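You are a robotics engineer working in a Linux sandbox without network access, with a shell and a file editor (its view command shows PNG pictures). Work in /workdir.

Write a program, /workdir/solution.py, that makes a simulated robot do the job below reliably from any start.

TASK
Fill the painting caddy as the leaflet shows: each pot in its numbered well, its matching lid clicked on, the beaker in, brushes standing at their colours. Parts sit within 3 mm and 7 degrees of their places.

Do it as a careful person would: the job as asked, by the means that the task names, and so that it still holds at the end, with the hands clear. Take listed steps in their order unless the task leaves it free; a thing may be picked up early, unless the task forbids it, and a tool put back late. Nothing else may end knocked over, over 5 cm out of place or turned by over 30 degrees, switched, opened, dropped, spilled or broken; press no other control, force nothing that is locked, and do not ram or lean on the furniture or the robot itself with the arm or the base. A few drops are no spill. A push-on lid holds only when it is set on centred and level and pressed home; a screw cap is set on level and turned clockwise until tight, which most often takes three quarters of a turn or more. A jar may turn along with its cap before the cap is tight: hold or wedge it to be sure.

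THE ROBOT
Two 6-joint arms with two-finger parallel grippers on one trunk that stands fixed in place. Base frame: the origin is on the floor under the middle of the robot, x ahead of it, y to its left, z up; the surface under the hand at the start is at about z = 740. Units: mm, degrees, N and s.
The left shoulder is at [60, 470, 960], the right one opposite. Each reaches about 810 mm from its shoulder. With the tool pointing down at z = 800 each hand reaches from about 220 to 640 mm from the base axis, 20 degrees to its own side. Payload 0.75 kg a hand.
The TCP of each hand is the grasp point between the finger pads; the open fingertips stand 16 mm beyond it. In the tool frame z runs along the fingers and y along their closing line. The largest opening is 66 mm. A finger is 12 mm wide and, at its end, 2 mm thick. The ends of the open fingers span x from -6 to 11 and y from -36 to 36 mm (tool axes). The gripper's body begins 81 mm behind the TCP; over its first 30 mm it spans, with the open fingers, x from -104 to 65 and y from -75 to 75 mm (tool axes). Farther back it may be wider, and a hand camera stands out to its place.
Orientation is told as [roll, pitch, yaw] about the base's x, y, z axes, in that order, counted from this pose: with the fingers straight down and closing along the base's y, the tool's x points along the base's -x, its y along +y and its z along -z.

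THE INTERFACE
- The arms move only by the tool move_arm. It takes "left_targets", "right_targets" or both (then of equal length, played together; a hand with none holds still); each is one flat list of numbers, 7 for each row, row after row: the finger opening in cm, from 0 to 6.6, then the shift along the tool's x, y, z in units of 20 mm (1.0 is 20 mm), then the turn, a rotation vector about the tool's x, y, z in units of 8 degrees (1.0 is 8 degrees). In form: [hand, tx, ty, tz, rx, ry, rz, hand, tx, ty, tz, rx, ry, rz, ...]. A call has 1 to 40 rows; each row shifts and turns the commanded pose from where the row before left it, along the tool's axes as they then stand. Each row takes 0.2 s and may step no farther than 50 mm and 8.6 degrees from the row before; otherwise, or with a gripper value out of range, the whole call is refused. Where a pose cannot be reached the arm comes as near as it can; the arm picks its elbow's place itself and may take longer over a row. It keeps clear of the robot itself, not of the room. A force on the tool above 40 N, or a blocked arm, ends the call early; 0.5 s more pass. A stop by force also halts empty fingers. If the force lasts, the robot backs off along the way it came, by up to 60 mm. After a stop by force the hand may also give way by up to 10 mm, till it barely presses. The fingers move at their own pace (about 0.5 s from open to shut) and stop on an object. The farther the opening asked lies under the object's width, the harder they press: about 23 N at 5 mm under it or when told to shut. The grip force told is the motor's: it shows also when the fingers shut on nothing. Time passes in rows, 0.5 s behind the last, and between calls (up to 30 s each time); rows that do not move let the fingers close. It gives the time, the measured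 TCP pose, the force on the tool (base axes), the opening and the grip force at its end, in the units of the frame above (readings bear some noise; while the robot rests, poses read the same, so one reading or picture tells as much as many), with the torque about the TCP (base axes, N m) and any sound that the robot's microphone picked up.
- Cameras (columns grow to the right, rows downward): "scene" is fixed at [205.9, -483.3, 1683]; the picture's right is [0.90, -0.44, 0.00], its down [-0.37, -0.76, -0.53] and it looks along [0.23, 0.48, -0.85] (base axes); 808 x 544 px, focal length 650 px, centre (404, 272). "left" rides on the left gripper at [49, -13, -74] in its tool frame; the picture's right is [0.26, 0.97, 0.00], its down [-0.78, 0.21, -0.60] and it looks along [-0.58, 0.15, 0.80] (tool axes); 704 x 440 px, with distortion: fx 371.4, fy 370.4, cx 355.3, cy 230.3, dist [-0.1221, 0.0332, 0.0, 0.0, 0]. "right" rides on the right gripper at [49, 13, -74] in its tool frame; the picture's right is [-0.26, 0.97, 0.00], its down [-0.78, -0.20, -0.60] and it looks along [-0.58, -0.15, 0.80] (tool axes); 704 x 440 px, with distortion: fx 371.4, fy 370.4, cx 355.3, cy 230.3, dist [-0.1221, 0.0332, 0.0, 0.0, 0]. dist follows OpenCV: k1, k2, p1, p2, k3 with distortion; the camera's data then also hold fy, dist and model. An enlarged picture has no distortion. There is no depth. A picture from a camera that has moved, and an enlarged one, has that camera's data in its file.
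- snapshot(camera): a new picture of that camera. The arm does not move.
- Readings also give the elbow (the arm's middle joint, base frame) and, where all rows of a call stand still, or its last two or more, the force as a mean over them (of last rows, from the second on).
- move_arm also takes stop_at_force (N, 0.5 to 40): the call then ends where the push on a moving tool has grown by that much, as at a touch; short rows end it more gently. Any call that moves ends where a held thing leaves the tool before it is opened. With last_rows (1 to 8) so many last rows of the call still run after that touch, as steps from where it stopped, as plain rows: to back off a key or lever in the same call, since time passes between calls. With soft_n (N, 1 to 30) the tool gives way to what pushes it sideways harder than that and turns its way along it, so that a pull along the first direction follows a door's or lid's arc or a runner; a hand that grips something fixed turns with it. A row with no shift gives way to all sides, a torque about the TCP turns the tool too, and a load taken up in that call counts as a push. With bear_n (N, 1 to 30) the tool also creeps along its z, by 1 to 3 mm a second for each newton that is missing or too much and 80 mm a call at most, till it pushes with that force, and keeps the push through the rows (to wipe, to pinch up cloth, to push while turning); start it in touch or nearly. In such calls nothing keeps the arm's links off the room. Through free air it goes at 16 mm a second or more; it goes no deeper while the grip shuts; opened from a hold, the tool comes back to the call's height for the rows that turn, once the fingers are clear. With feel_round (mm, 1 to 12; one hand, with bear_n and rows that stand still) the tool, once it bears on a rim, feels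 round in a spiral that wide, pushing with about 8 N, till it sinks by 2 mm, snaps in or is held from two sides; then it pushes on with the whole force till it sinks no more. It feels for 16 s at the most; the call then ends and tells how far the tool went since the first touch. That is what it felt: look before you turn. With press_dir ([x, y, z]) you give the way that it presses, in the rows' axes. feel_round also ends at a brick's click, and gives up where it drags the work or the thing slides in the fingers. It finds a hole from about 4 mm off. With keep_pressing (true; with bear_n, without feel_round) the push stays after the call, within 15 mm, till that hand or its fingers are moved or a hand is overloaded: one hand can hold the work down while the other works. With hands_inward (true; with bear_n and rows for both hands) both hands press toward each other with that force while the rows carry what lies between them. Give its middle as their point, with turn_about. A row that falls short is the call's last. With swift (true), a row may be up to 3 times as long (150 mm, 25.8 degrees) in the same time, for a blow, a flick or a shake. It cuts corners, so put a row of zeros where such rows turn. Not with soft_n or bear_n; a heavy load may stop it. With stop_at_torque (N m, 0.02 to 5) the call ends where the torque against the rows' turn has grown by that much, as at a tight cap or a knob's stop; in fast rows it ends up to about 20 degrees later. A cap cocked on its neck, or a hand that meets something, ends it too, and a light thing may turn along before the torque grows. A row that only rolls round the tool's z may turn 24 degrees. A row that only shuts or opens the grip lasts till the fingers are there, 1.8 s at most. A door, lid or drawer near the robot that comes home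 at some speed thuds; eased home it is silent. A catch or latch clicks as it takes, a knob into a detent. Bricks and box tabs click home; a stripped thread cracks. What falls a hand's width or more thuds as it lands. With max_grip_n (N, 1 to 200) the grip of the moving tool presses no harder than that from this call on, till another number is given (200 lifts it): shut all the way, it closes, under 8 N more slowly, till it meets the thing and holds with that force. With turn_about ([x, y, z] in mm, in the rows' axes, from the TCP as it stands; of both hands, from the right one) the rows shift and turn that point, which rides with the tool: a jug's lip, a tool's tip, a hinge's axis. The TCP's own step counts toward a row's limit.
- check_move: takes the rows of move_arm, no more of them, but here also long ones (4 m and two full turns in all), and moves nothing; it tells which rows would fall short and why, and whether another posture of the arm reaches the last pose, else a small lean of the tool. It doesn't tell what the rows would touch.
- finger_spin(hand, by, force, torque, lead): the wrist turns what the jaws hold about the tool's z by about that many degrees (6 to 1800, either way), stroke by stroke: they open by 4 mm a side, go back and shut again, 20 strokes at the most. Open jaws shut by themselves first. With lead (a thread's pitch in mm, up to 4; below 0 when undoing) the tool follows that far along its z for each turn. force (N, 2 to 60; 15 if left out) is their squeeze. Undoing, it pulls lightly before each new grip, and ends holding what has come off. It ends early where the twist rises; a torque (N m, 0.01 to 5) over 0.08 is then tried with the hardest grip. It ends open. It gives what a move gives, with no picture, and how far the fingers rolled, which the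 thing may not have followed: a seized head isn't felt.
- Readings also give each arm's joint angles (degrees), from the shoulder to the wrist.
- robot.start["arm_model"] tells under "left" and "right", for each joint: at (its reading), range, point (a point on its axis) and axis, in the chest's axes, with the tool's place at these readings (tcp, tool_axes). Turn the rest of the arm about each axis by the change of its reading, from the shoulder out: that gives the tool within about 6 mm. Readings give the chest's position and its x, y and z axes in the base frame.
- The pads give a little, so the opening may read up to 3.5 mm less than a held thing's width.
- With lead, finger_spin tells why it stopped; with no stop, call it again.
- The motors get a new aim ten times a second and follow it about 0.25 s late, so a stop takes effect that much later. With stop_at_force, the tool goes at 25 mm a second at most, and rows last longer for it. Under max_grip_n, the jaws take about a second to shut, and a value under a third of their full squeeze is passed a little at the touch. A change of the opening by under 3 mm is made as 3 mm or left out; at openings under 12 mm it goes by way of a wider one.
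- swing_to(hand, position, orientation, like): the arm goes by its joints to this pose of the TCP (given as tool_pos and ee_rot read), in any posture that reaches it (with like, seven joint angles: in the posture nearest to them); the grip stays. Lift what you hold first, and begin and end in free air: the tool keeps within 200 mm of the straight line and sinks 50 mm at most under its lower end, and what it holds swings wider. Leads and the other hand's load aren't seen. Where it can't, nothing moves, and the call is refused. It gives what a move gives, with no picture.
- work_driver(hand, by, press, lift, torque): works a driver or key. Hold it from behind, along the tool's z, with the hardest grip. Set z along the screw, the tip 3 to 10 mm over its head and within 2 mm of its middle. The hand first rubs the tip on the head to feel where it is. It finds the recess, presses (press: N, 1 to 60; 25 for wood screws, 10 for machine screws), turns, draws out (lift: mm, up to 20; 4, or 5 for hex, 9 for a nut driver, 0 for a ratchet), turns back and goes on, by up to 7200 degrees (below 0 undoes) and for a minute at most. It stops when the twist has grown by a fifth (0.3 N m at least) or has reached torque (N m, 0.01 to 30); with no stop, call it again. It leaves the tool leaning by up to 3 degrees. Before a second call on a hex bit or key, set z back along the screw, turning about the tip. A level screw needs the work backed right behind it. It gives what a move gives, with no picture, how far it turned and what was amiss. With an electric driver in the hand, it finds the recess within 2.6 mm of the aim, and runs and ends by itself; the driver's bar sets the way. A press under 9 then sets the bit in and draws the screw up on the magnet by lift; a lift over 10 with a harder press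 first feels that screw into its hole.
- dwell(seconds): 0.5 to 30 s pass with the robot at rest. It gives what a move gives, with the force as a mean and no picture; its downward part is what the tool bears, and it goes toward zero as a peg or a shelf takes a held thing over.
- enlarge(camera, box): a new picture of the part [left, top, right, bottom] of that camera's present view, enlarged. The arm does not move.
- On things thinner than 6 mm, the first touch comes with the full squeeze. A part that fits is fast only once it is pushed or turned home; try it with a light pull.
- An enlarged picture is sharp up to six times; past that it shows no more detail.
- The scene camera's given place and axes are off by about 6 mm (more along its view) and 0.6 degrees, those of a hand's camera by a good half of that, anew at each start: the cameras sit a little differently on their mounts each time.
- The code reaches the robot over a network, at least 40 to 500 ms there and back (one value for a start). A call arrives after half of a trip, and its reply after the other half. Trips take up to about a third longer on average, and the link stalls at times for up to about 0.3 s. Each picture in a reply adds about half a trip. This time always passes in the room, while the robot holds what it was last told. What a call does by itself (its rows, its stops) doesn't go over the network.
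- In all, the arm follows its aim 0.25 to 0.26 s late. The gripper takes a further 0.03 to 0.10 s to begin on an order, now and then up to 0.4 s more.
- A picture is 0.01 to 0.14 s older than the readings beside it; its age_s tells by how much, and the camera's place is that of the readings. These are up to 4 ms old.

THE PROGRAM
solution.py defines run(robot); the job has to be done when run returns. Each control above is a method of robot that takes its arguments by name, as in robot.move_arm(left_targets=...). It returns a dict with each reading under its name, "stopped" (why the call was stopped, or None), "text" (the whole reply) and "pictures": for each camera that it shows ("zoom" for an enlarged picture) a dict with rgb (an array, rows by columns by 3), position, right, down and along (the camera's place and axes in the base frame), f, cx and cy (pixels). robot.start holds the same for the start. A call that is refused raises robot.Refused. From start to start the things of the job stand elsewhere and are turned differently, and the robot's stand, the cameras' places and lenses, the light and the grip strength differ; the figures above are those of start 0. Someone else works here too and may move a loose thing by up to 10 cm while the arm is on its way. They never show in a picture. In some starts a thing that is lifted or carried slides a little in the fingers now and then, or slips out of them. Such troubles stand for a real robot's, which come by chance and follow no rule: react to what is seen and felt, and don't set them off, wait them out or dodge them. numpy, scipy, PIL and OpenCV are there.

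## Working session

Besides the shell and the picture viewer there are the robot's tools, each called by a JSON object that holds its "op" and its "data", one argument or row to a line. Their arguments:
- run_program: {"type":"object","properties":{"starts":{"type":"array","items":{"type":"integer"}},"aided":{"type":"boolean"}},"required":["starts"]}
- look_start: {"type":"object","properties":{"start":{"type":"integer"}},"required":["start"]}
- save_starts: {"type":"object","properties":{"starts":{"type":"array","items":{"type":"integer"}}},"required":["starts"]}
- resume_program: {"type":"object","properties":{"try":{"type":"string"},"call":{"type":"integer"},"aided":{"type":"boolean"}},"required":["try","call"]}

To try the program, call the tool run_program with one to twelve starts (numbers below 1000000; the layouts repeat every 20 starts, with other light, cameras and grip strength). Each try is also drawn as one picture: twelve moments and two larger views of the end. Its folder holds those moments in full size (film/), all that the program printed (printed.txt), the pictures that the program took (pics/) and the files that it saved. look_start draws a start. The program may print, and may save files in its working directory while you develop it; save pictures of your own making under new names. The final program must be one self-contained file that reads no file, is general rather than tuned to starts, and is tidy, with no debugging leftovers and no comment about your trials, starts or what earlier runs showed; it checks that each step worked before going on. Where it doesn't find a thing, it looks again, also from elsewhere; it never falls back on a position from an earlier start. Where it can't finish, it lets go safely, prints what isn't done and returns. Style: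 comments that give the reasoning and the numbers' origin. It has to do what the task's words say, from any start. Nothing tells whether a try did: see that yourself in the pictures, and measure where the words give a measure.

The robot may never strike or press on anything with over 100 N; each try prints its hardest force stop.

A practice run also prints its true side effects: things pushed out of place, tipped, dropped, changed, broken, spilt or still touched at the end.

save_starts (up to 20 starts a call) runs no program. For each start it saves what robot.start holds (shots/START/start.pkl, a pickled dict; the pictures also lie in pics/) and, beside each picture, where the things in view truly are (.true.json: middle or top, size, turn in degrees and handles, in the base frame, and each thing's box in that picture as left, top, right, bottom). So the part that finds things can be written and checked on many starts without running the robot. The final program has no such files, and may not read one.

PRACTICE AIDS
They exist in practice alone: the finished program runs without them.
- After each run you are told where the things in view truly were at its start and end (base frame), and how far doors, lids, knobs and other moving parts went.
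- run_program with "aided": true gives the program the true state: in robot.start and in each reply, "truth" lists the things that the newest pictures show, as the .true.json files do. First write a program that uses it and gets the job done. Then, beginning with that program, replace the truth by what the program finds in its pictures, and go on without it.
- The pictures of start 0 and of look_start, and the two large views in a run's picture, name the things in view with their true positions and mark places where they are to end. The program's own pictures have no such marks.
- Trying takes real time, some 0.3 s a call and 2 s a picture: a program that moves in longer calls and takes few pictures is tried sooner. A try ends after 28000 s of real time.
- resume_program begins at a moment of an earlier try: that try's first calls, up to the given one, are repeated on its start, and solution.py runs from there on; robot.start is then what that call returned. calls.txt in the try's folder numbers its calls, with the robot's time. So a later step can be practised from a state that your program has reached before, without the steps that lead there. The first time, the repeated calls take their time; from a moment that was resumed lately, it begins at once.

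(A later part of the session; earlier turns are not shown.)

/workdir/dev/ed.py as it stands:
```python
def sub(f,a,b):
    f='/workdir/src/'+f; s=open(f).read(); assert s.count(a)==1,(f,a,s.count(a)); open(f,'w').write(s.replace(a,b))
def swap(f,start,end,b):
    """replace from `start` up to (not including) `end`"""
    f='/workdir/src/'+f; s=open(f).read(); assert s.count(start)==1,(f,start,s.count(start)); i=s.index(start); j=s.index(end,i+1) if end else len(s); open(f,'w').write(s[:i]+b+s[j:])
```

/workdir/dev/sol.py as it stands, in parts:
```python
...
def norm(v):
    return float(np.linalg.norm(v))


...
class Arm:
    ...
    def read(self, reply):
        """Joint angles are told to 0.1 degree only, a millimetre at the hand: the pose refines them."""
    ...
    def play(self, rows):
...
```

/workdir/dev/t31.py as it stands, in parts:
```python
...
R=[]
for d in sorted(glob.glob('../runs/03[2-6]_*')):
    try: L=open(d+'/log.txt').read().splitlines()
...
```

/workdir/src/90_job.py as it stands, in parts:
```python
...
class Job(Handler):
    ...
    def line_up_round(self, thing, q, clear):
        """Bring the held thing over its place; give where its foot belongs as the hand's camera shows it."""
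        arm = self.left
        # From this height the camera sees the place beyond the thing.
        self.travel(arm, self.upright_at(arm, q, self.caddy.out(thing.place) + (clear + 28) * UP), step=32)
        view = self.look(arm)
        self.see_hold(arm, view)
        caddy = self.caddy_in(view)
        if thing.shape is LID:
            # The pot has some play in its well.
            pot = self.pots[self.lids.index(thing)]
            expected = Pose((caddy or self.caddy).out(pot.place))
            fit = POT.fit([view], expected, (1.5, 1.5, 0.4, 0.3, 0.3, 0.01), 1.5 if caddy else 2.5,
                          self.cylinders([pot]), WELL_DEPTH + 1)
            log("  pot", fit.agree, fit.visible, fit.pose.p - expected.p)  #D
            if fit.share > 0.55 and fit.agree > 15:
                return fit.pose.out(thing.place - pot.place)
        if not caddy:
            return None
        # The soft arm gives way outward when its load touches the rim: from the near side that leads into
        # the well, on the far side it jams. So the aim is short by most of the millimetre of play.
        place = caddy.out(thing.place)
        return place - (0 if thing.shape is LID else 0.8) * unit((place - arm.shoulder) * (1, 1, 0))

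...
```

{"op": "run_program", "data": {
  "starts": [3030,3046,3034,3023,3009,3017]
}}

```text
start 3030: the program ran to its end; ended at 469 s after 308 calls; force stops 0; side effects: none; picture: runs/038_start3030/film.png
truly, at the start (base frame, mm): painting caddy middle [628.0, 90.0, 764.0], turned -91.0 degrees; yellow paint pot middle [545.0, 383.0, 758.0], turned -77.0 degrees; orange paint pot middle [443.0, 460.0, 758.0], turned -118.0 degrees; red paint pot middle [580.0, 527.0, 758.0], turned -34.0 degrees; pink paint pot middle [449.0, 217.0, 758.0], turned -127.0 degrees; purple paint pot middle [343.0, 469.0, 758.0], turned -132.0 degrees; blue paint pot middle [618.0, 450.0, 758.0], turned -84.0 degrees; green paint pot middle [450.0, 368.0, 758.0], turned -143.0 degrees; black paint pot middle [492.0, 307.0, 758.0], turned -74.0 degrees; rinse beaker middle [766.0, 301.0, 775.0], turned -98.0 degrees; teal class brush middle [560.0, -314.0, 756.0], turned -121.0 degrees; white class brush middle [538.0, -352.0, 756.0], turned -121.0 degrees; orange class brush middle [583.0, -276.0, 756.0], turned -121.0 degrees; yellow pot lid middle [503.0, -56.0, 745.0], turned -71.0 degrees; orange pot lid middle [679.0, -111.0, 745.0], turned -83.0 degrees; red pot lid middle [328.0, -35.0, 745.0], turned -84.0 degrees
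truly, at the end (base frame, mm): painting caddy middle [606.0, 101.0, 764.0], turned -103.0 degrees; yellow paint pot middle [676.0, 216.0, 774.0], turned -90.0 degrees; orange paint pot middle [663.0, 162.0, 774.0], turned -130.0 degrees; red paint pot middle [650.0, 108.0, 774.0], turned -61.0 degrees; pink paint pot middle [638.0, 53.0, 774.0], turned -115.0 degrees; blue paint pot middle [596.0, 178.0, 774.0], turned -96.0 degrees; green paint pot middle [585.0, 123.0, 774.0], turned -178.0 degrees; black paint pot middle [571.0, 68.0, 774.0], turned -107.0 degrees; rinse beaker middle [550.0, -6.0, 791.0], turned -127.0 degrees; teal class brush middle [560.0, -314.0, 756.0], turned -121.0 degrees; white class brush middle [538.0, -352.0, 756.0], turned -121.0 degrees; orange class brush middle [583.0, -276.0, 756.0], turned -121.0 degrees; yellow pot lid middle [405.0, 19.0, 745.0], turned -73.0 degrees; orange pot lid middle [679.0, -111.0, 745.0], turned -83.0 degrees; red pot lid middle [328.0, -35.0, 745.0], turned -84.0 degrees; pink pot lid middle [554.0, -184.0, 745.0], turned -99.0 degrees

start 3046: the program ran to its end; ended at 376 s after 303 calls; force stops 0; side effects: none; picture: runs/038_start3046/film.png
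truly, at the start (base frame, mm): painting caddy middle [607.0, 103.0, 764.0], turned -100.0 degrees; yellow paint pot middle [561.0, 396.0, 758.0], turned -81.0 degrees; orange paint pot middle [407.0, 358.0, 758.0], turned -96.0 degrees; red paint pot middle [632.0, 527.0, 758.0], turned -57.0 degrees; pink paint pot middle [355.0, 243.0, 758.0], turned -136.0 degrees; purple paint pot middle [399.0, 478.0, 758.0], turned -78.0 degrees; blue paint pot middle [541.0, 494.0, 758.0], turned -26.0 degrees; green paint pot middle [340.0, 341.0, 758.0], turned -147.0 degrees; black paint pot middle [441.0, 294.0, 758.0], turned -118.0 degrees; rinse beaker middle [768.0, 297.0, 775.0], turned -105.0 degrees; teal class brush middle [683.0, -337.0, 756.0], turned -87.0 degrees; white class brush middle [685.0, -381.0, 756.0], turned -87.0 degrees; orange class brush middle [680.0, -292.0, 756.0], turned -87.0 degrees; yellow pot lid middle [535.0, -213.0, 745.0], turned -94.0 degrees; orange pot lid middle [657.0, -109.0, 745.0], turned -67.0 degrees; red pot lid middle [391.0, -22.0, 745.0], turned -55.0 degrees
truly, at the end (base frame, mm): painting caddy middle [607.0, 103.0, 764.0], turned -100.0 degrees; yellow paint pot middle [670.0, 222.0, 774.0], turned -96.0 degrees; orange paint pot middle [661.0, 167.0, 774.0], turned -89.0 degrees; red paint pot middle [651.0, 112.0, 774.0], turned -79.0 degrees; pink paint pot middle [642.0, 56.0, 774.0], turned -119.0 degrees; green paint pot middle [584.0, 124.0, 774.0], turned -171.0 degrees; black paint pot middle [575.0, 69.0, 774.0], turned -146.0 degrees; rinse beaker middle [558.0, -6.0, 791.0], turned -135.0 degrees; teal class brush middle [683.0, -337.0, 756.0], turned -87.0 degrees; white class brush middle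 [685.0, -381.0, 756.0], turned -87.0 degrees; orange class brush middle [680.0, -292.0, 756.0], turned -87.0 degrees; yellow pot lid middle [535.0, -213.0, 745.0], turned -94.0 degrees; orange pot lid middle [657.0, -109.0, 745.0], turned -67.0 degrees; red pot lid middle [391.0, -22.0, 745.0], turned -55.0 degrees; pink pot lid middle [598.0, -229.0, 745.0], turned -113.0 degrees; purple pot lid middle [673.0, -231.0, 745.0], turned -66.0 degrees

start 3034: the program ran to its end; ended at 379 s after 290 calls; force stops 0; side effects: none; picture: runs/038_start3034/film.png
truly, at the start (base frame, mm): painting caddy middle [598.0, 105.0, 764.0], turned -100.0 degrees; yellow paint pot middle [644.0, 426.0, 758.0], turned -58.0 degrees; orange paint pot middle [373.0, 335.0, 758.0], turned -138.0 degrees; red paint pot middle [524.0, 512.0, 758.0], turned -20.0 degrees; pink paint pot middle [402.0, 206.0, 758.0], turned -116.0 degrees; purple paint pot middle [416.0, 471.0, 758.0], turned -127.0 degrees; blue paint pot middle [584.0, 474.0, 758.0], turned -62.0 degrees; green paint pot middle [521.0, 441.0, 758.0], turned -90.0 degrees; black paint pot middle [475.0, 328.0, 758.0], turned -109.0 degrees; rinse beaker middle [600.0, 332.0, 775.0], turned -101.0 degrees; teal class brush middle [538.0, -349.0, 756.0], turned -90.0 degrees; white class brush middle [538.0, -393.0, 756.0], turned -90.0 degrees; orange class brush middle [538.0, -304.0, 756.0], turned -90.0 degrees; yellow pot lid middle [518.0, -184.0, 745.0], turned -92.0 degrees; orange pot lid middle [691.0, -120.0, 745.0], turned -93.0 degrees; red pot lid middle [362.0, -39.0, 745.0], turned -64.0 degrees
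truly, at the end (base frame, mm): painting caddy middle [598.0, 105.0, 764.0], turned -100.0 degrees; yellow paint pot middle [661.0, 224.0, 774.0], turned -45.0 degrees; orange paint pot middle [652.0, 169.0, 774.0], turned -127.0 degrees; red paint pot middle [642.0, 113.0, 774.0], turned -43.0 degrees; pink paint pot middle [633.0, 58.0, 774.0], turned -99.0 degrees; purple paint pot middle [594.0, 235.0, 774.0], turned -151.0 degrees; blue paint pot middle [585.0, 180.0, 774.0], turned -76.0 degrees; green paint pot middle [575.0, 125.0, 774.0], turned -135.0 degrees; black paint pot middle [565.0, 70.0, 774.0], turned -142.0 degrees; rinse beaker middle [548.0, -4.0, 791.0], turned -130.0 degrees; teal class brush middle [538.0, -349.0, 756.0], turned -90.0 degrees; white class brush middle [538.0, -393.0, 756.0], turned -90.0 degrees; orange class brush middle [538.0, -304.0, 756.0], turned -90.0 degrees; yellow pot lid middle [518.0, -184.0, 745.0], turned -92.0 degrees; orange pot lid middle [691.0, -120.0, 745.0], turned -93.0 degrees; red pot lid middle [362.0, -39.0, 745.0], turned -64.0 degrees

start 3023: the program ran to its end; ended at 399 s after 293 calls; force stops 0; side effects: none; picture: runs/038_start3023/film.png
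truly, at the start (base frame, mm): painting caddy middle [615.0, 108.0, 764.0], turned -85.0 degrees; yellow paint pot middle [407.0, 297.0, 758.0], turned -109.0 degrees; orange paint pot middle [400.0, 462.0, 758.0], turned -108.0 degrees; red paint pot middle [630.0, 518.0, 758.0], turned -79.0 degrees; pink paint pot middle [340.0, 280.0, 758.0], turned -156.0 degrees; purple paint pot middle [487.0, 511.0, 758.0], turned -103.0 degrees; blue paint pot middle [570.0, 439.0, 758.0], turned -41.0 degrees; green paint pot middle [431.0, 367.0, 758.0], turned -127.0 degrees; black paint pot middle [566.0, 359.0, 758.0], turned -80.0 degrees; rinse beaker middle [649.0, 346.0, 775.0], turned -94.0 degrees; teal class brush middle [508.0, -324.0, 756.0], turned -67.0 degrees; white class brush middle [525.0, -365.0, 756.0], turned -67.0 degrees; orange class brush middle [491.0, -283.0, 756.0], turned -67.0 degrees; yellow pot lid middle [517.0, -203.0, 745.0], turned -96.0 degrees; orange pot lid middle [663.0, -106.0, 745.0], turned -98.0 degrees; red pot lid middle [420.0, -87.0, 745.0], turned -100.0 degrees
truly, at the end (base frame, mm): painting caddy middle [594.0, 103.0, 764.0], turned -93.0 degrees; orange paint pot middle [641.0, 172.0, 774.0], turned -150.0 degrees; red paint pot middle [637.0, 116.0, 774.0], turned -130.0 degrees; pink paint pot middle [634.0, 61.0, 774.0], turned -173.0 degrees; green paint pot middle [569.0, 120.0, 774.0], turned -117.0 degrees; black paint pot middle [566.0, 64.0, 774.0], turned -121.0 degrees; rinse beaker middle [558.0, -12.0, 791.0], turned -126.0 degrees; teal class brush middle [508.0, -324.0, 756.0], turned -67.0 degrees; white class brush middle [525.0, -365.0, 756.0], turned -67.0 degrees; orange class brush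 middle [491.0, -283.0, 756.0], turned -67.0 degrees; yellow pot lid middle [517.0, -203.0, 745.0], turned -96.0 degrees; orange pot lid middle [663.0, -106.0, 745.0], turned -98.0 degrees; red pot lid middle [420.0, -87.0, 745.0], turned -100.0 degrees; pink pot lid middle [605.0, -183.0, 745.0], turned -97.0 degrees; purple pot lid middle [707.0, -198.0, 745.0], turned -71.0 degrees; blue pot lid middle [354.0, -171.0, 745.0], turned -128.0 degrees

start 3009: the program ran to its end; ended at 369 s after 263 calls; force stops 0; side effects: none; picture: runs/038_start3009/film.png
truly, at the start (base frame, mm): painting caddy middle [575.0, 106.0, 764.0], turned -114.0 degrees; yellow paint pot middle [621.0, 428.0, 758.0], turned -60.0 degrees; orange paint pot middle [410.0, 390.0, 758.0], turned -71.0 degrees; red paint pot middle [631.0, 534.0, 758.0], turned -43.0 degrees; pink paint pot middle [369.0, 211.0, 758.0], turned -153.0 degrees; purple paint pot middle [526.0, 569.0, 758.0], turned -89.0 degrees; blue paint pot middle [544.0, 457.0, 758.0], turned -59.0 degrees; green paint pot middle [426.0, 334.0, 758.0], turned -109.0 degrees; black paint pot middle [573.0, 362.0, 758.0], turned -60.0 degrees; rinse beaker middle [696.0, 393.0, 775.0], turned -99.0 degrees; teal class brush middle [483.0, -338.0, 756.0], turned -99.0 degrees; white class brush middle [477.0, -381.0, 756.0], turned -99.0 degrees; orange class brush middle [490.0, -293.0, 756.0], turned -99.0 degrees; yellow pot lid middle [532.0, -193.0, 745.0], turned -83.0 degrees; orange pot lid middle [670.0, -123.0, 745.0], turned -78.0 degrees; red pot lid middle [417.0, -119.0, 745.0], turned -121.0 degrees
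truly, at the end (base frame, mm): painting caddy middle [575.0, 106.0, 764.0], turned -114.0 degrees; yellow paint pot middle [666.0, 206.0, 774.0], turned -79.0 degrees; orange paint pot middle [643.0, 155.0, 774.0], turned -87.0 degrees; red paint pot middle [620.0, 103.0, 774.0], turned -65.0 degrees; pink paint pot middle [598.0, 52.0, 774.0], turned -151.0 degrees; purple paint pot middle [604.0, 233.0, 774.0], turned -124.0 degrees; blue paint pot middle [581.0, 182.0, 774.0], turned -90.0 degrees; green paint pot middle [558.0, 131.0, 774.0], turned -108.0 degrees; black paint pot middle [536.0, 79.0, 774.0], turned -72.0 degrees; rinse beaker middle [500.0, 12.0, 791.0], turned -138.0 degrees; teal class brush middle [483.0, -338.0, 756.0], turned -99.0 degrees; white class brush middle [477.0, -381.0, 756.0], turned -99.0 degrees; orange class brush middle [490.0, -293.0, 756.0], turned -99.0 degrees; yellow pot lid middle [532.0, -193.0, 745.0], turned -83.0 degrees; orange pot lid middle [670.0, -123.0, 745.0], turned -78.0 degrees; red pot lid middle [417.0, -119.0, 745.0], turned -121.0 degrees

start 3017: the program ran to its end; ended at 397 s after 269 calls; force stops 0; side effects: none; picture: runs/038_start3017/film.png
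truly, at the start (base frame, mm): painting caddy middle [577.0, 86.0, 764.0], turned -87.0 degrees; yellow paint pot middle [557.0, 388.0, 758.0], turned -51.0 degrees; orange paint pot middle [432.0, 444.0, 758.0], turned -76.0 degrees; red paint pot middle [595.0, 538.0, 758.0], turned -18.0 degrees; pink paint pot middle [389.0, 277.0, 758.0], turned -138.0 degrees; purple paint pot middle [466.0, 508.0, 758.0], turned -79.0 degrees; blue paint pot middle [534.0, 462.0, 758.0], turned -72.0 degrees; green paint pot middle [455.0, 349.0, 758.0], turned -114.0 degrees; black paint pot middle [452.0, 236.0, 758.0], turned -108.0 degrees; rinse beaker middle [761.0, 356.0, 775.0], turned -63.0 degrees; teal class brush middle [558.0, -319.0, 756.0], turned -90.0 degrees; white class brush middle [557.0, -363.0, 756.0], turned -90.0 degrees; orange class brush middle [558.0, -274.0, 756.0], turned -90.0 degrees; yellow pot lid middle [514.0, -210.0, 745.0], turned -96.0 degrees; orange pot lid middle [674.0, -130.0, 745.0], turned -86.0 degrees; red pot lid middle [401.0, -128.0, 745.0], turned -106.0 degrees
truly, at the end (base frame, mm): painting caddy middle [577.0, 86.0, 764.0], turned -87.0 degrees; yellow paint pot middle [612.0, 217.0, 774.0], turned -67.0 degrees; orange paint pot middle [615.0, 161.0, 774.0], turned -116.0 degrees; red paint pot middle [618.0, 105.0, 774.0], turned -76.0 degrees; pink paint pot middle [622.0, 48.0, 774.0], turned -160.0 degrees; blue paint pot middle [547.0, 157.0, 774.0], turned -104.0 degrees; green paint pot middle [551.0, 100.0, 774.0], turned -135.0 degrees; black paint pot middle [553.0, 45.0, 774.0], turned -121.0 degrees; rinse beaker middle [554.0, -31.0, 791.0], turned -99.0 degrees; teal class brush middle [558.0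, -319.0, 756.0], turned -90.0 degrees; white class brush middle [557.0, -363.0, 756.0], turned -90.0 degrees; orange class brush middle [558.0, -274.0, 756.0], turned -90.0 degrees; yellow pot lid middle [514.0, -210.0, 745.0], turned -96.0 degrees; orange pot lid middle [674.0, -130.0, 745.0], turned -86.0 degrees; red pot lid middle [401.0, -128.0, 745.0], turned -106.0 degrees; pink pot lid middle [603.0, -210.0, 745.0], turned -101.0 degrees
```

```bash
cd /workdir/dev; sed -i "s#glob.glob('../runs/03\[2-6\]_\*')#glob.glob('../runs/'+sys.argv[1]+'_*')#" t31.py; python3 t31.py 037 | grep -v start; python3 t31.py 038
```

```text
pot 0 16 3 tries 3 rim 0 first ok [-0.68 -0.25 -0.66] [0.11 0.27 0.79] last [-0.71 -0.17 -0.01] rim 
pot 16 24 14 tries 14 rim 1 first ok [-0.41 -0.11 -1.02] [0.44 0.33 1.15] last [0.05 0.07 0.21] rim [0.55 0.14 4.9 ]
pot 24 30 7 tries 7 rim 1 first ok [-0.85  0.26 -1.61] [0.86 0.32 1.02] last [0.17 0.26 0.33] rim [1.05 0.64 5.7 ]
pot 30 36 11 tries 12 rim 4 first ok [-0.59  0.03 -1.44] [0.27 0.34 1.33] last [-0.07 -0.02  0.22] rim [1.12 0.13 5.24]
pot 36 42 11 tries 15 rim 5 first ok [-0.73 -0.02 -1.8 ] [0.54 0.26 1.49] last [0.03 0.02 0.18] rim [1.64 0.1  6.1 ]
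pot 42 60 2 tries 4 rim 2 first ok [-0.33  0.79 -1.61] [0.34 0.04 0.98] last [0.18 0.64 0.72] rim [ 2.25 -1.63  6.95]
pot 0 16 1 tries 1 rim 0 first ok [-0.25 -0.04  0.06] [0. 0. 0.] last [0.15 0.08 0.47] rim 
pot 16 24 16 tries 16 rim 2 first ok [-0.03 -0.16 -0.97] [0.33 0.3  0.81] last [ 0.35 -0.01  0.11] rim [ 1.54 -0.04  5.29]
pot 24 30 11 tries 11 rim 0 first ok [ 0.05 -0.03 -0.38] [0.41 0.29 0.67] last [0.19 0.14 0.26] rim 
pot 30 36 10 tries 10 rim 0 first ok [-0.08  0.02 -0.59] [0.41 0.44 1.2 ] last [ 0.1  -0.03  0.26] rim 
pot 36 42 9 tries 10 rim 2 first ok [-0.29 -0.28 -0.85] [0.35 0.32 0.58] last [ 0.09 -0.12  0.2 ] rim [ 1.42 -0.6   5.01]
pot 42 60 1 tries 1 rim 0 first ok [-0.19  0.18  0.25] [0. 0. 0.] last [-0.82 -0.02  0.26] rim 
beaker 24 30 1 tries 1 rim 0 first ok [-0.85 -0.49 -2.24] [0. 0. 0.] last [-0.51 -0.4   0.68] rim 
beaker 36 42 3 tries 3 rim 0 first ok [-0.62 -0.11 -2.14] [0.93 0.19 1.46] last [0.3  0.08 0.82] rim 
beaker 42 60 2 tries 2 rim 0 first ok [-1.08 -0.42 -2.44] [0.71 0.21 0.96] last [ 0.06 -0.13  0.71] rim 
038_start3009 black pot 20 [-41.16  52.39  59.98   7.57  48.67 -20.88] [[(-0.3, -0.1, -0.8), (1.3, -0.5, 4.9), (0.7, -0.9, 0.1)]]
038_start3034 red pot 38 [-34.99  58.62  53.64  20.87  32.92 -32.38] [[(0.4, -0.4, 0.6), (1.0, -0.5, 4.6), (0.3, -0.1, 0.0)]]
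038_start3046 red pot 38 [-34.16  58.5   53.93  20.96  32.77 -32.49] [[(-0.4, 1.5, -0.7), (1.8, -0.7, 5.5), (1.3, -0.6, 4.9)], [(1.4, 0.2, 0.4), (-0.3, 0.1, -0.6), (-0.2, 0.3, 0.3)]]
038_start3046 green pot 20 [-31.34  53.91  56.98  -7.4   50.14  20.6 ] [[(-0.5, 0.1, -0.2), (1.8, 0.5, 5.7), (0.1, 0.1, 0.8)]]
```

```bash
cd /workdir/dev; python3 - <<'E'
from ed import *
sub('../src/90_job.py',"So the aim is short by most of the millimetre of play.","So the aim is short by the width of the chamfer.")
E
cd ../runs; ls | cut -d_ -f1 | uniq -c | tr '\n' ' '; echo; grep -h "TROUBLE" 0[23]*/log.txt | sed 's/\[[0-9]*\] //; s/the [a-z]* \(pot\|lid\|brush\|beaker\)/the \1/' | cut -c1-90 | sort | uniq -c | sort -rn | head -40; grep -l "slipped" 0*/log.txt; grep -c thud 0*/log.txt | grep -v ':0'
```

```text
      1 002       1 003       3 004       2 005       2 006       2 007      10 008       2 009       1 010       2 011       4 014       1 015       6 016      12 017       3 018       1 019      12 023       1 024       1 025       1 026       1 027       1 028      12 029       1 030       1 031      12 032      12 033       1 034       1 035      12 036       6 037       6 038 
     22 TROUBLE the pot is no longer before the fingers
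     16 TROUBLE the lid is out of reach or hemmed in
      6 TROUBLE in recovery forced
      4 TROUBLE the lid is no longer before the fingers
      4 TROUBLE the lid cannot be moved
      3 TROUBLE the lid is not to be seen
      3 TROUBLE in recovery the lid is not in the fingers as it should be
      3 TROUBLE forced
      2 TROUBLE the pot is not to be seen
      2 TROUBLE the pot is not in the fingers as it should be
      2 TROUBLE the pot does not stay where it is seen
      2 TROUBLE the lid has not clicked on
      2 TROUBLE the brush is not to be seen
      2 TROUBLE the arm has stopped short
      1 TROUBLE the pot does not go in
      1 TROUBLE the lid is not in the fingers as it should be
      1 TROUBLE the brush is not in its place
      1 TROUBLE the brush is no longer before the fingers
      1 TROUBLE the brush does not go in
      1 TROUBLE stopped in row 3 (right hand): the held thing left the tool; the commanded pose is
      1 TROUBLE stopped in row 2 (left hand): the force on the tool passed its limit at 40 N (the 
      1 TROUBLE in recovery the arm has stopped short
018_start2018/log.txt
018_start2020/log.txt
018_start2018/log.txt:1
018_start2019/log.txt:1
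018_start2020/log.txt:2
```

```bash
cd /workdir/runs; grep -h -B3 -A6 "slipped\|thud\|left the tool" 018_*/log.txt | cut -c1-200 | head -80; grep -l "left the tool" 0*/log.txt; for f in $(grep -l "left the tool" 0[23]*/log.txt); do grep -B6 -A12 "left the tool" $f | cut -c1-220; done
```

```text
[103]   close 101 103 [ 0.19  0.47 -0.19  0.12  0.01 -0.  ] orange
[107]   shut [-0.53 -0.32  0.14] 30.4
[109] INJECT orange pot 0.4462209877538992 [455.66 375.91 834.65]
[110] HEARD thud STOP None []
[111] TROUBLE dropped
[114] ===== orange pot
[116]   caddy_in 177 177 [-0.25  0.29 -0.87 -0.05 -0.07  0.03]
[116]   check orange pot 14 75 [ 0.   -0.09 -0.43 -0.14  0.95 -0.  ] None
[118]   caddy_in 282 285 [ 0.3   0.18 -0.69 -0.13  0.08 -0.02]
[118]   check orange pot 10 77 [-0.04  0.17 -0.7  -0.32 -0.11  0.  ] None
--
[540]   caddy_in 158 162 [-0.31  0.63 -1.27  0.03 -0.03  0.03]
[548] INJECT blue pot ready [534.28 153.4  772.53]
[550]   ready [ 0.33  0.09 -0.83]
[550] TROUBLE the blue pot has slipped out
[553] ===== blue pot
[555]   caddy_in 205 206 [-0.06  0.42 -0.76  0.01  0.08 -0.01]
[555]   check blue pot 68 75 [ 0.07 -0.2   0.48  0.01 -0.17 -0.  ] blue
[555] DUMP blue_pot
[555] ===== green pot
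[557]   hover 99 104 [-0.11  0.78  0.1 ] green
--
[981]   pot 56 60 [ 0.6  -0.35 -0.01]
[986] INJECT pink lid ready [608.76  45.76 794.15]
[988]   ready [ 0.06 -0.52 -0.47]
[988] TROUBLE the pink lid has slipped out
[991] ===== pink lid
[1001]   on caddy [(67, 74, array([40.01, 40.72, 45.56]))]
[1003]   hover 68 74 [ 0.74 -0.19 -1.19] pink
[1003] fetch pink lid [-34.31  58.52  52.57 -22.35  32.38  33.51] [-34.26  58.63  52.43 -22.33  32.41  33.48]
[1005]   close 67 73 [ 0.23 -0.07 -0.13 -0.12 -0.16  0.  ] pink
[1008]   shut [ 0.4   0.42 -0.58] 34.9
--
[271]   caddy_in 116 130 [-0.55  1.52 -0.21 -0.01  0.01  0.24]
[280] INJECT blue pot ready [573.05 171.1  773.18]
[282]   ready [ 0.01 -1.01 -0.43]
[283] HEARD None STOP stopped in row 5 (left hand): the held thing left the tool; the commanded pose is now the measured one []
[283] TROUBLE stopped in row 5 (left hand): the held thing left the tool; the commanded pose is now the measured one
[286] ===== blue pot
[288]   caddy_in 195 217 [-0.8   1.21  0.07 -0.11  0.07  0.12]
[288]   check blue pot 22 76 [-0.36  0.5  -0.65  0.96 -0.95  0.  ] None
[290]   caddy_in 311 347 [-0.82  1.9  -0.7   0.04  0.07  0.09]
[290]   check blue pot 27 77 [-0.5   0.23  1.74  0.12 -1.65 -0.  ] None
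[292]   caddy_in 249 268 [-1.06  1.15 -0.15 -0.06  0.14  0.19]
--
[2014]   close 64 77 [-0.14 -0.01 -0.11  0.   -0.02 -0.03] white
[2018]   shut [ 0.51 -0.36  0.45] 11.6
[2020] INJECT white brush 0.22922030323171524 [ 379.98 -387.96  870.24]
[2021] HEARD thud STOP None []
[2022] TROUBLE dropped
[2025] ===== white brush
[2028]   caddy_in 113 117 [-0.2   0.95 -0.12 -0.02  0.04  0.15]
[2028]   check white brush 19 79 [-0.11 -0.06 -0.3  -0.49 -0.03 -0.  ] orange
[2030]   caddy_in 136 139 [-0.05  1.54  0.05 -0.01  0.12  0.17]
[2030]   check white brush 28 79 [-0.63 -0.75 -0.26  0.26  0.38  0.  ] orange
--
[72]   close 102 103 [-0.25  0.61 -0.01 -0.03 -0.1   0.  ] orange
[78]   shut [0.12 0.55 1.11] 30.4
[80] INJECT orange pot 0.440492262996686 [446.68 428.08 830.77]
[81] HEARD thud STOP None []
[82] TROUBLE dropped
[85] ===== orange pot
[87]   caddy_in 159 160 [-0.38  0.53 -0.63 -0.03 -0.01  0.04]
[87]   check orange pot 13 76 [ 0.16 -0.28 -0.75  1.33  1.94 -0.  ] None
[89]   caddy_in 243 252 [ 0.17  0.27 -0.78 -0.1   0.03 -0.08]
[89]   check orange pot 0 76 [ 0.24 -0.15 -0.11 -0.11  0.34  0.  ] None
--
[418]   caddy_in 94 107 [-0.19  0.37 -0.91 -0.01 -0.01  0.04]
[420] INJECT blue pot ready [538.04 188.09 771.26]
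[422]   ready [0.39 0.12 0.78]
[422] TROUBLE the blue pot has slipped out
[425] ===== blue pot
[427]   caddy_in 169 187 [ 0.43  0.12 -0.44 -0.05 -0.02  0.02]
[427]   check blue pot 73 76 [ 0.14  0.23  0.07 -0.65 -0.6  -0.  ] blue
[427] DUMP blue_pot
[427] ===== green pot
[429]   hover 96 102 [-0.89 -0.07 -0.05] green
--
[1083]   pushed 1 [-0.69 -0.62  1.69] [-8.8 -4.6  9.4] 11.4 False
[1091]   shut [ 0.56  0.1  -0.67] 11.4
018_start2019/log.txt
032_start3015/log.txt
[644] ===== orange brush
[648]   seen orange brush [ 513.67 -250.95  755.75] 98 112 195 [-0.97 -1.28 -0.95]
[651]   hover 57 64 [-2.13  1.48 -0.11  0.01  0.05 -0.14]
[651] fetch orange brush False [19.31 66.14 35.56  2.68 82.54 31.75] [ 35.    35.2  100.28   0.    49.52  -0.  ]
[654]   close 55 68 [-0.74  0.42 -0.06  0.    0.02 -0.04]
[660]   shut [-0.39 -0.57 -1.02] 10.1
[661] HEARD None STOP stopped in row 3 (right hand): the held thing left the tool; the commanded pose is now the measured one []
[661] TROUBLE stopped in row 3 (right hand): the held thing left the tool; the commanded pose is now the measured one
[665] ===== orange brush
[669]   caddy_in 71 78 [-0.64 -0.11 -0.38  0.05  0.04  0.01]
[669]   check orange brush 22 74 [-0.09 -0.83  0.84 -0.63  0.97 -0.  ] orange
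[671]   caddy_in 73 80 [-0.42  0.14 -0.15  0.01  0.04  0.02]
[671]   check orange brush 22 61 [-0.69  0.12  0.05 -0.31 -0.39  0.  ] orange
[674]   caddy_in 106 116 [ 0.49 -1.46 -0.45 -0.06  0.02  0.05]
[674]   check orange brush 18 79 [-0.51  0.04  0.12 -0.48 -0.88  0.  ] orange
[678]   seen orange brush [ 514.25 -250.44  748.13] 108 112 300 
[680]   seen orange brush [ 511.62 -250.03  755.1 ] 88 98 190 [-2.63  0.41  6.97]
[682]   hover 58 66 [ 0.01  1.13  0.09 -0.01 -0.03 -0.12]
[682] fetch orange brush False [19.46 66.59 34.74  2.65 82.92 31.32] [ 35.    35.2  100.28   0.    49.52  -0.  ]
[684]   close 54 68 [ 0.07  0.52 -0.24  0.01  0.03 -0.04]
```

```bash
cd /workdir/dev; cat > t35.py <<'E'
import glob,re,numpy as np
for d in sorted(glob.glob('../runs/0[23]*')):
    try: L=open(d+'/log.txt').read().splitlines()
    except: continue
    cur=''
    for l in L:
        if '=====' in l: cur=l.split('===== ')[1]
        m=re.match(r'\[(\d+)\]   hold (\d+) (\d+) (\S+) (\S+) \[(.*?)\]',l)
        if m:
            x=np.array(m[6].split(),float)
            if np.linalg.norm(x[:3])>(4 if 'brush' not in cur else 9) : print(d[8:],cur,l[:110])
E
python3 t35.py | head -60
```

```text
023_start1038 green pot [343]   hold 81 90 3 0 [ 0.02 -0.26 -4.3  -0.36  0.13  0.  ] 30.6
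023_start1077 red pot [107]   hold 71 90 -3 -16 [ 1.02 -0.64 -5.21 -0.31 -0.32  0.  ] 30.2
023_start1078 orange brush [797]   hold 38 41 3 -8 [ 9.94  5.81 -3.57  3.58 -6.38  0.1 ] 11.4
029_start1038 yellow lid [221]   hold 59 62 6 0 [-0.85 -1.18 -5.84  0.07 -0.54 -0.  ] 34.6
029_start3003 red pot [143]   hold 85 88 3 0 [ 0.53 -0.13 -4.43 -0.35 -0.35  0.  ] 30.2
029_start3007 purple lid [460]   hold 30 55 -3 -16 [ 1.6  -0.8   4.63 -2.75  0.91  0.  ] 35.1
029_start3007 purple lid [464]   hold 34 51 -3 -16 [-0.2  -1.21  4.17 -7.46 -9.53  0.  ] 35.1
032_start3014 red pot [123]   hold 72 90 -3 -16 [-0.08 -0.16 -4.64 -0.32  0.12 -0.  ] 30.4
032_start3014 green pot [249]   hold 63 92 -3 -16 [ 0.84 -0.9  -4.19 -0.08 -0.19 -0.  ] 30.2
033_start3015 red lid [316]   hold 22 57 -3 -16 [ 0.58 -0.12 -4.78 -0.59  3.23  0.  ] 33.2
033_start3015 red lid [324]   hold 24 57 -3 -16 [ 1.43  0.53 -7.01  4.17  4.9  -0.04] 33.2
033_start3015 white brush [713]   hold 49 56 3 -8 [ 8.72  9.23 -4.14  5.17 -4.84  0.02] 11.5
037_start3017 green pot [204]   hold 70 91 -3 -16 [ 0.02  0.42 -4.97  0.37 -0.43 -0.  ] 30.6
037_start3017 black pot [230]   hold 76 94 6 0 [ 1.72  1.63 -6.99  4.17 -2.9   0.  ] 30.1
038_start3034 red pot [129]   hold 77 91 3 0 [ 0.12 -0.01 -4.05 -0.03  0.01 -0.  ] 30.3
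```

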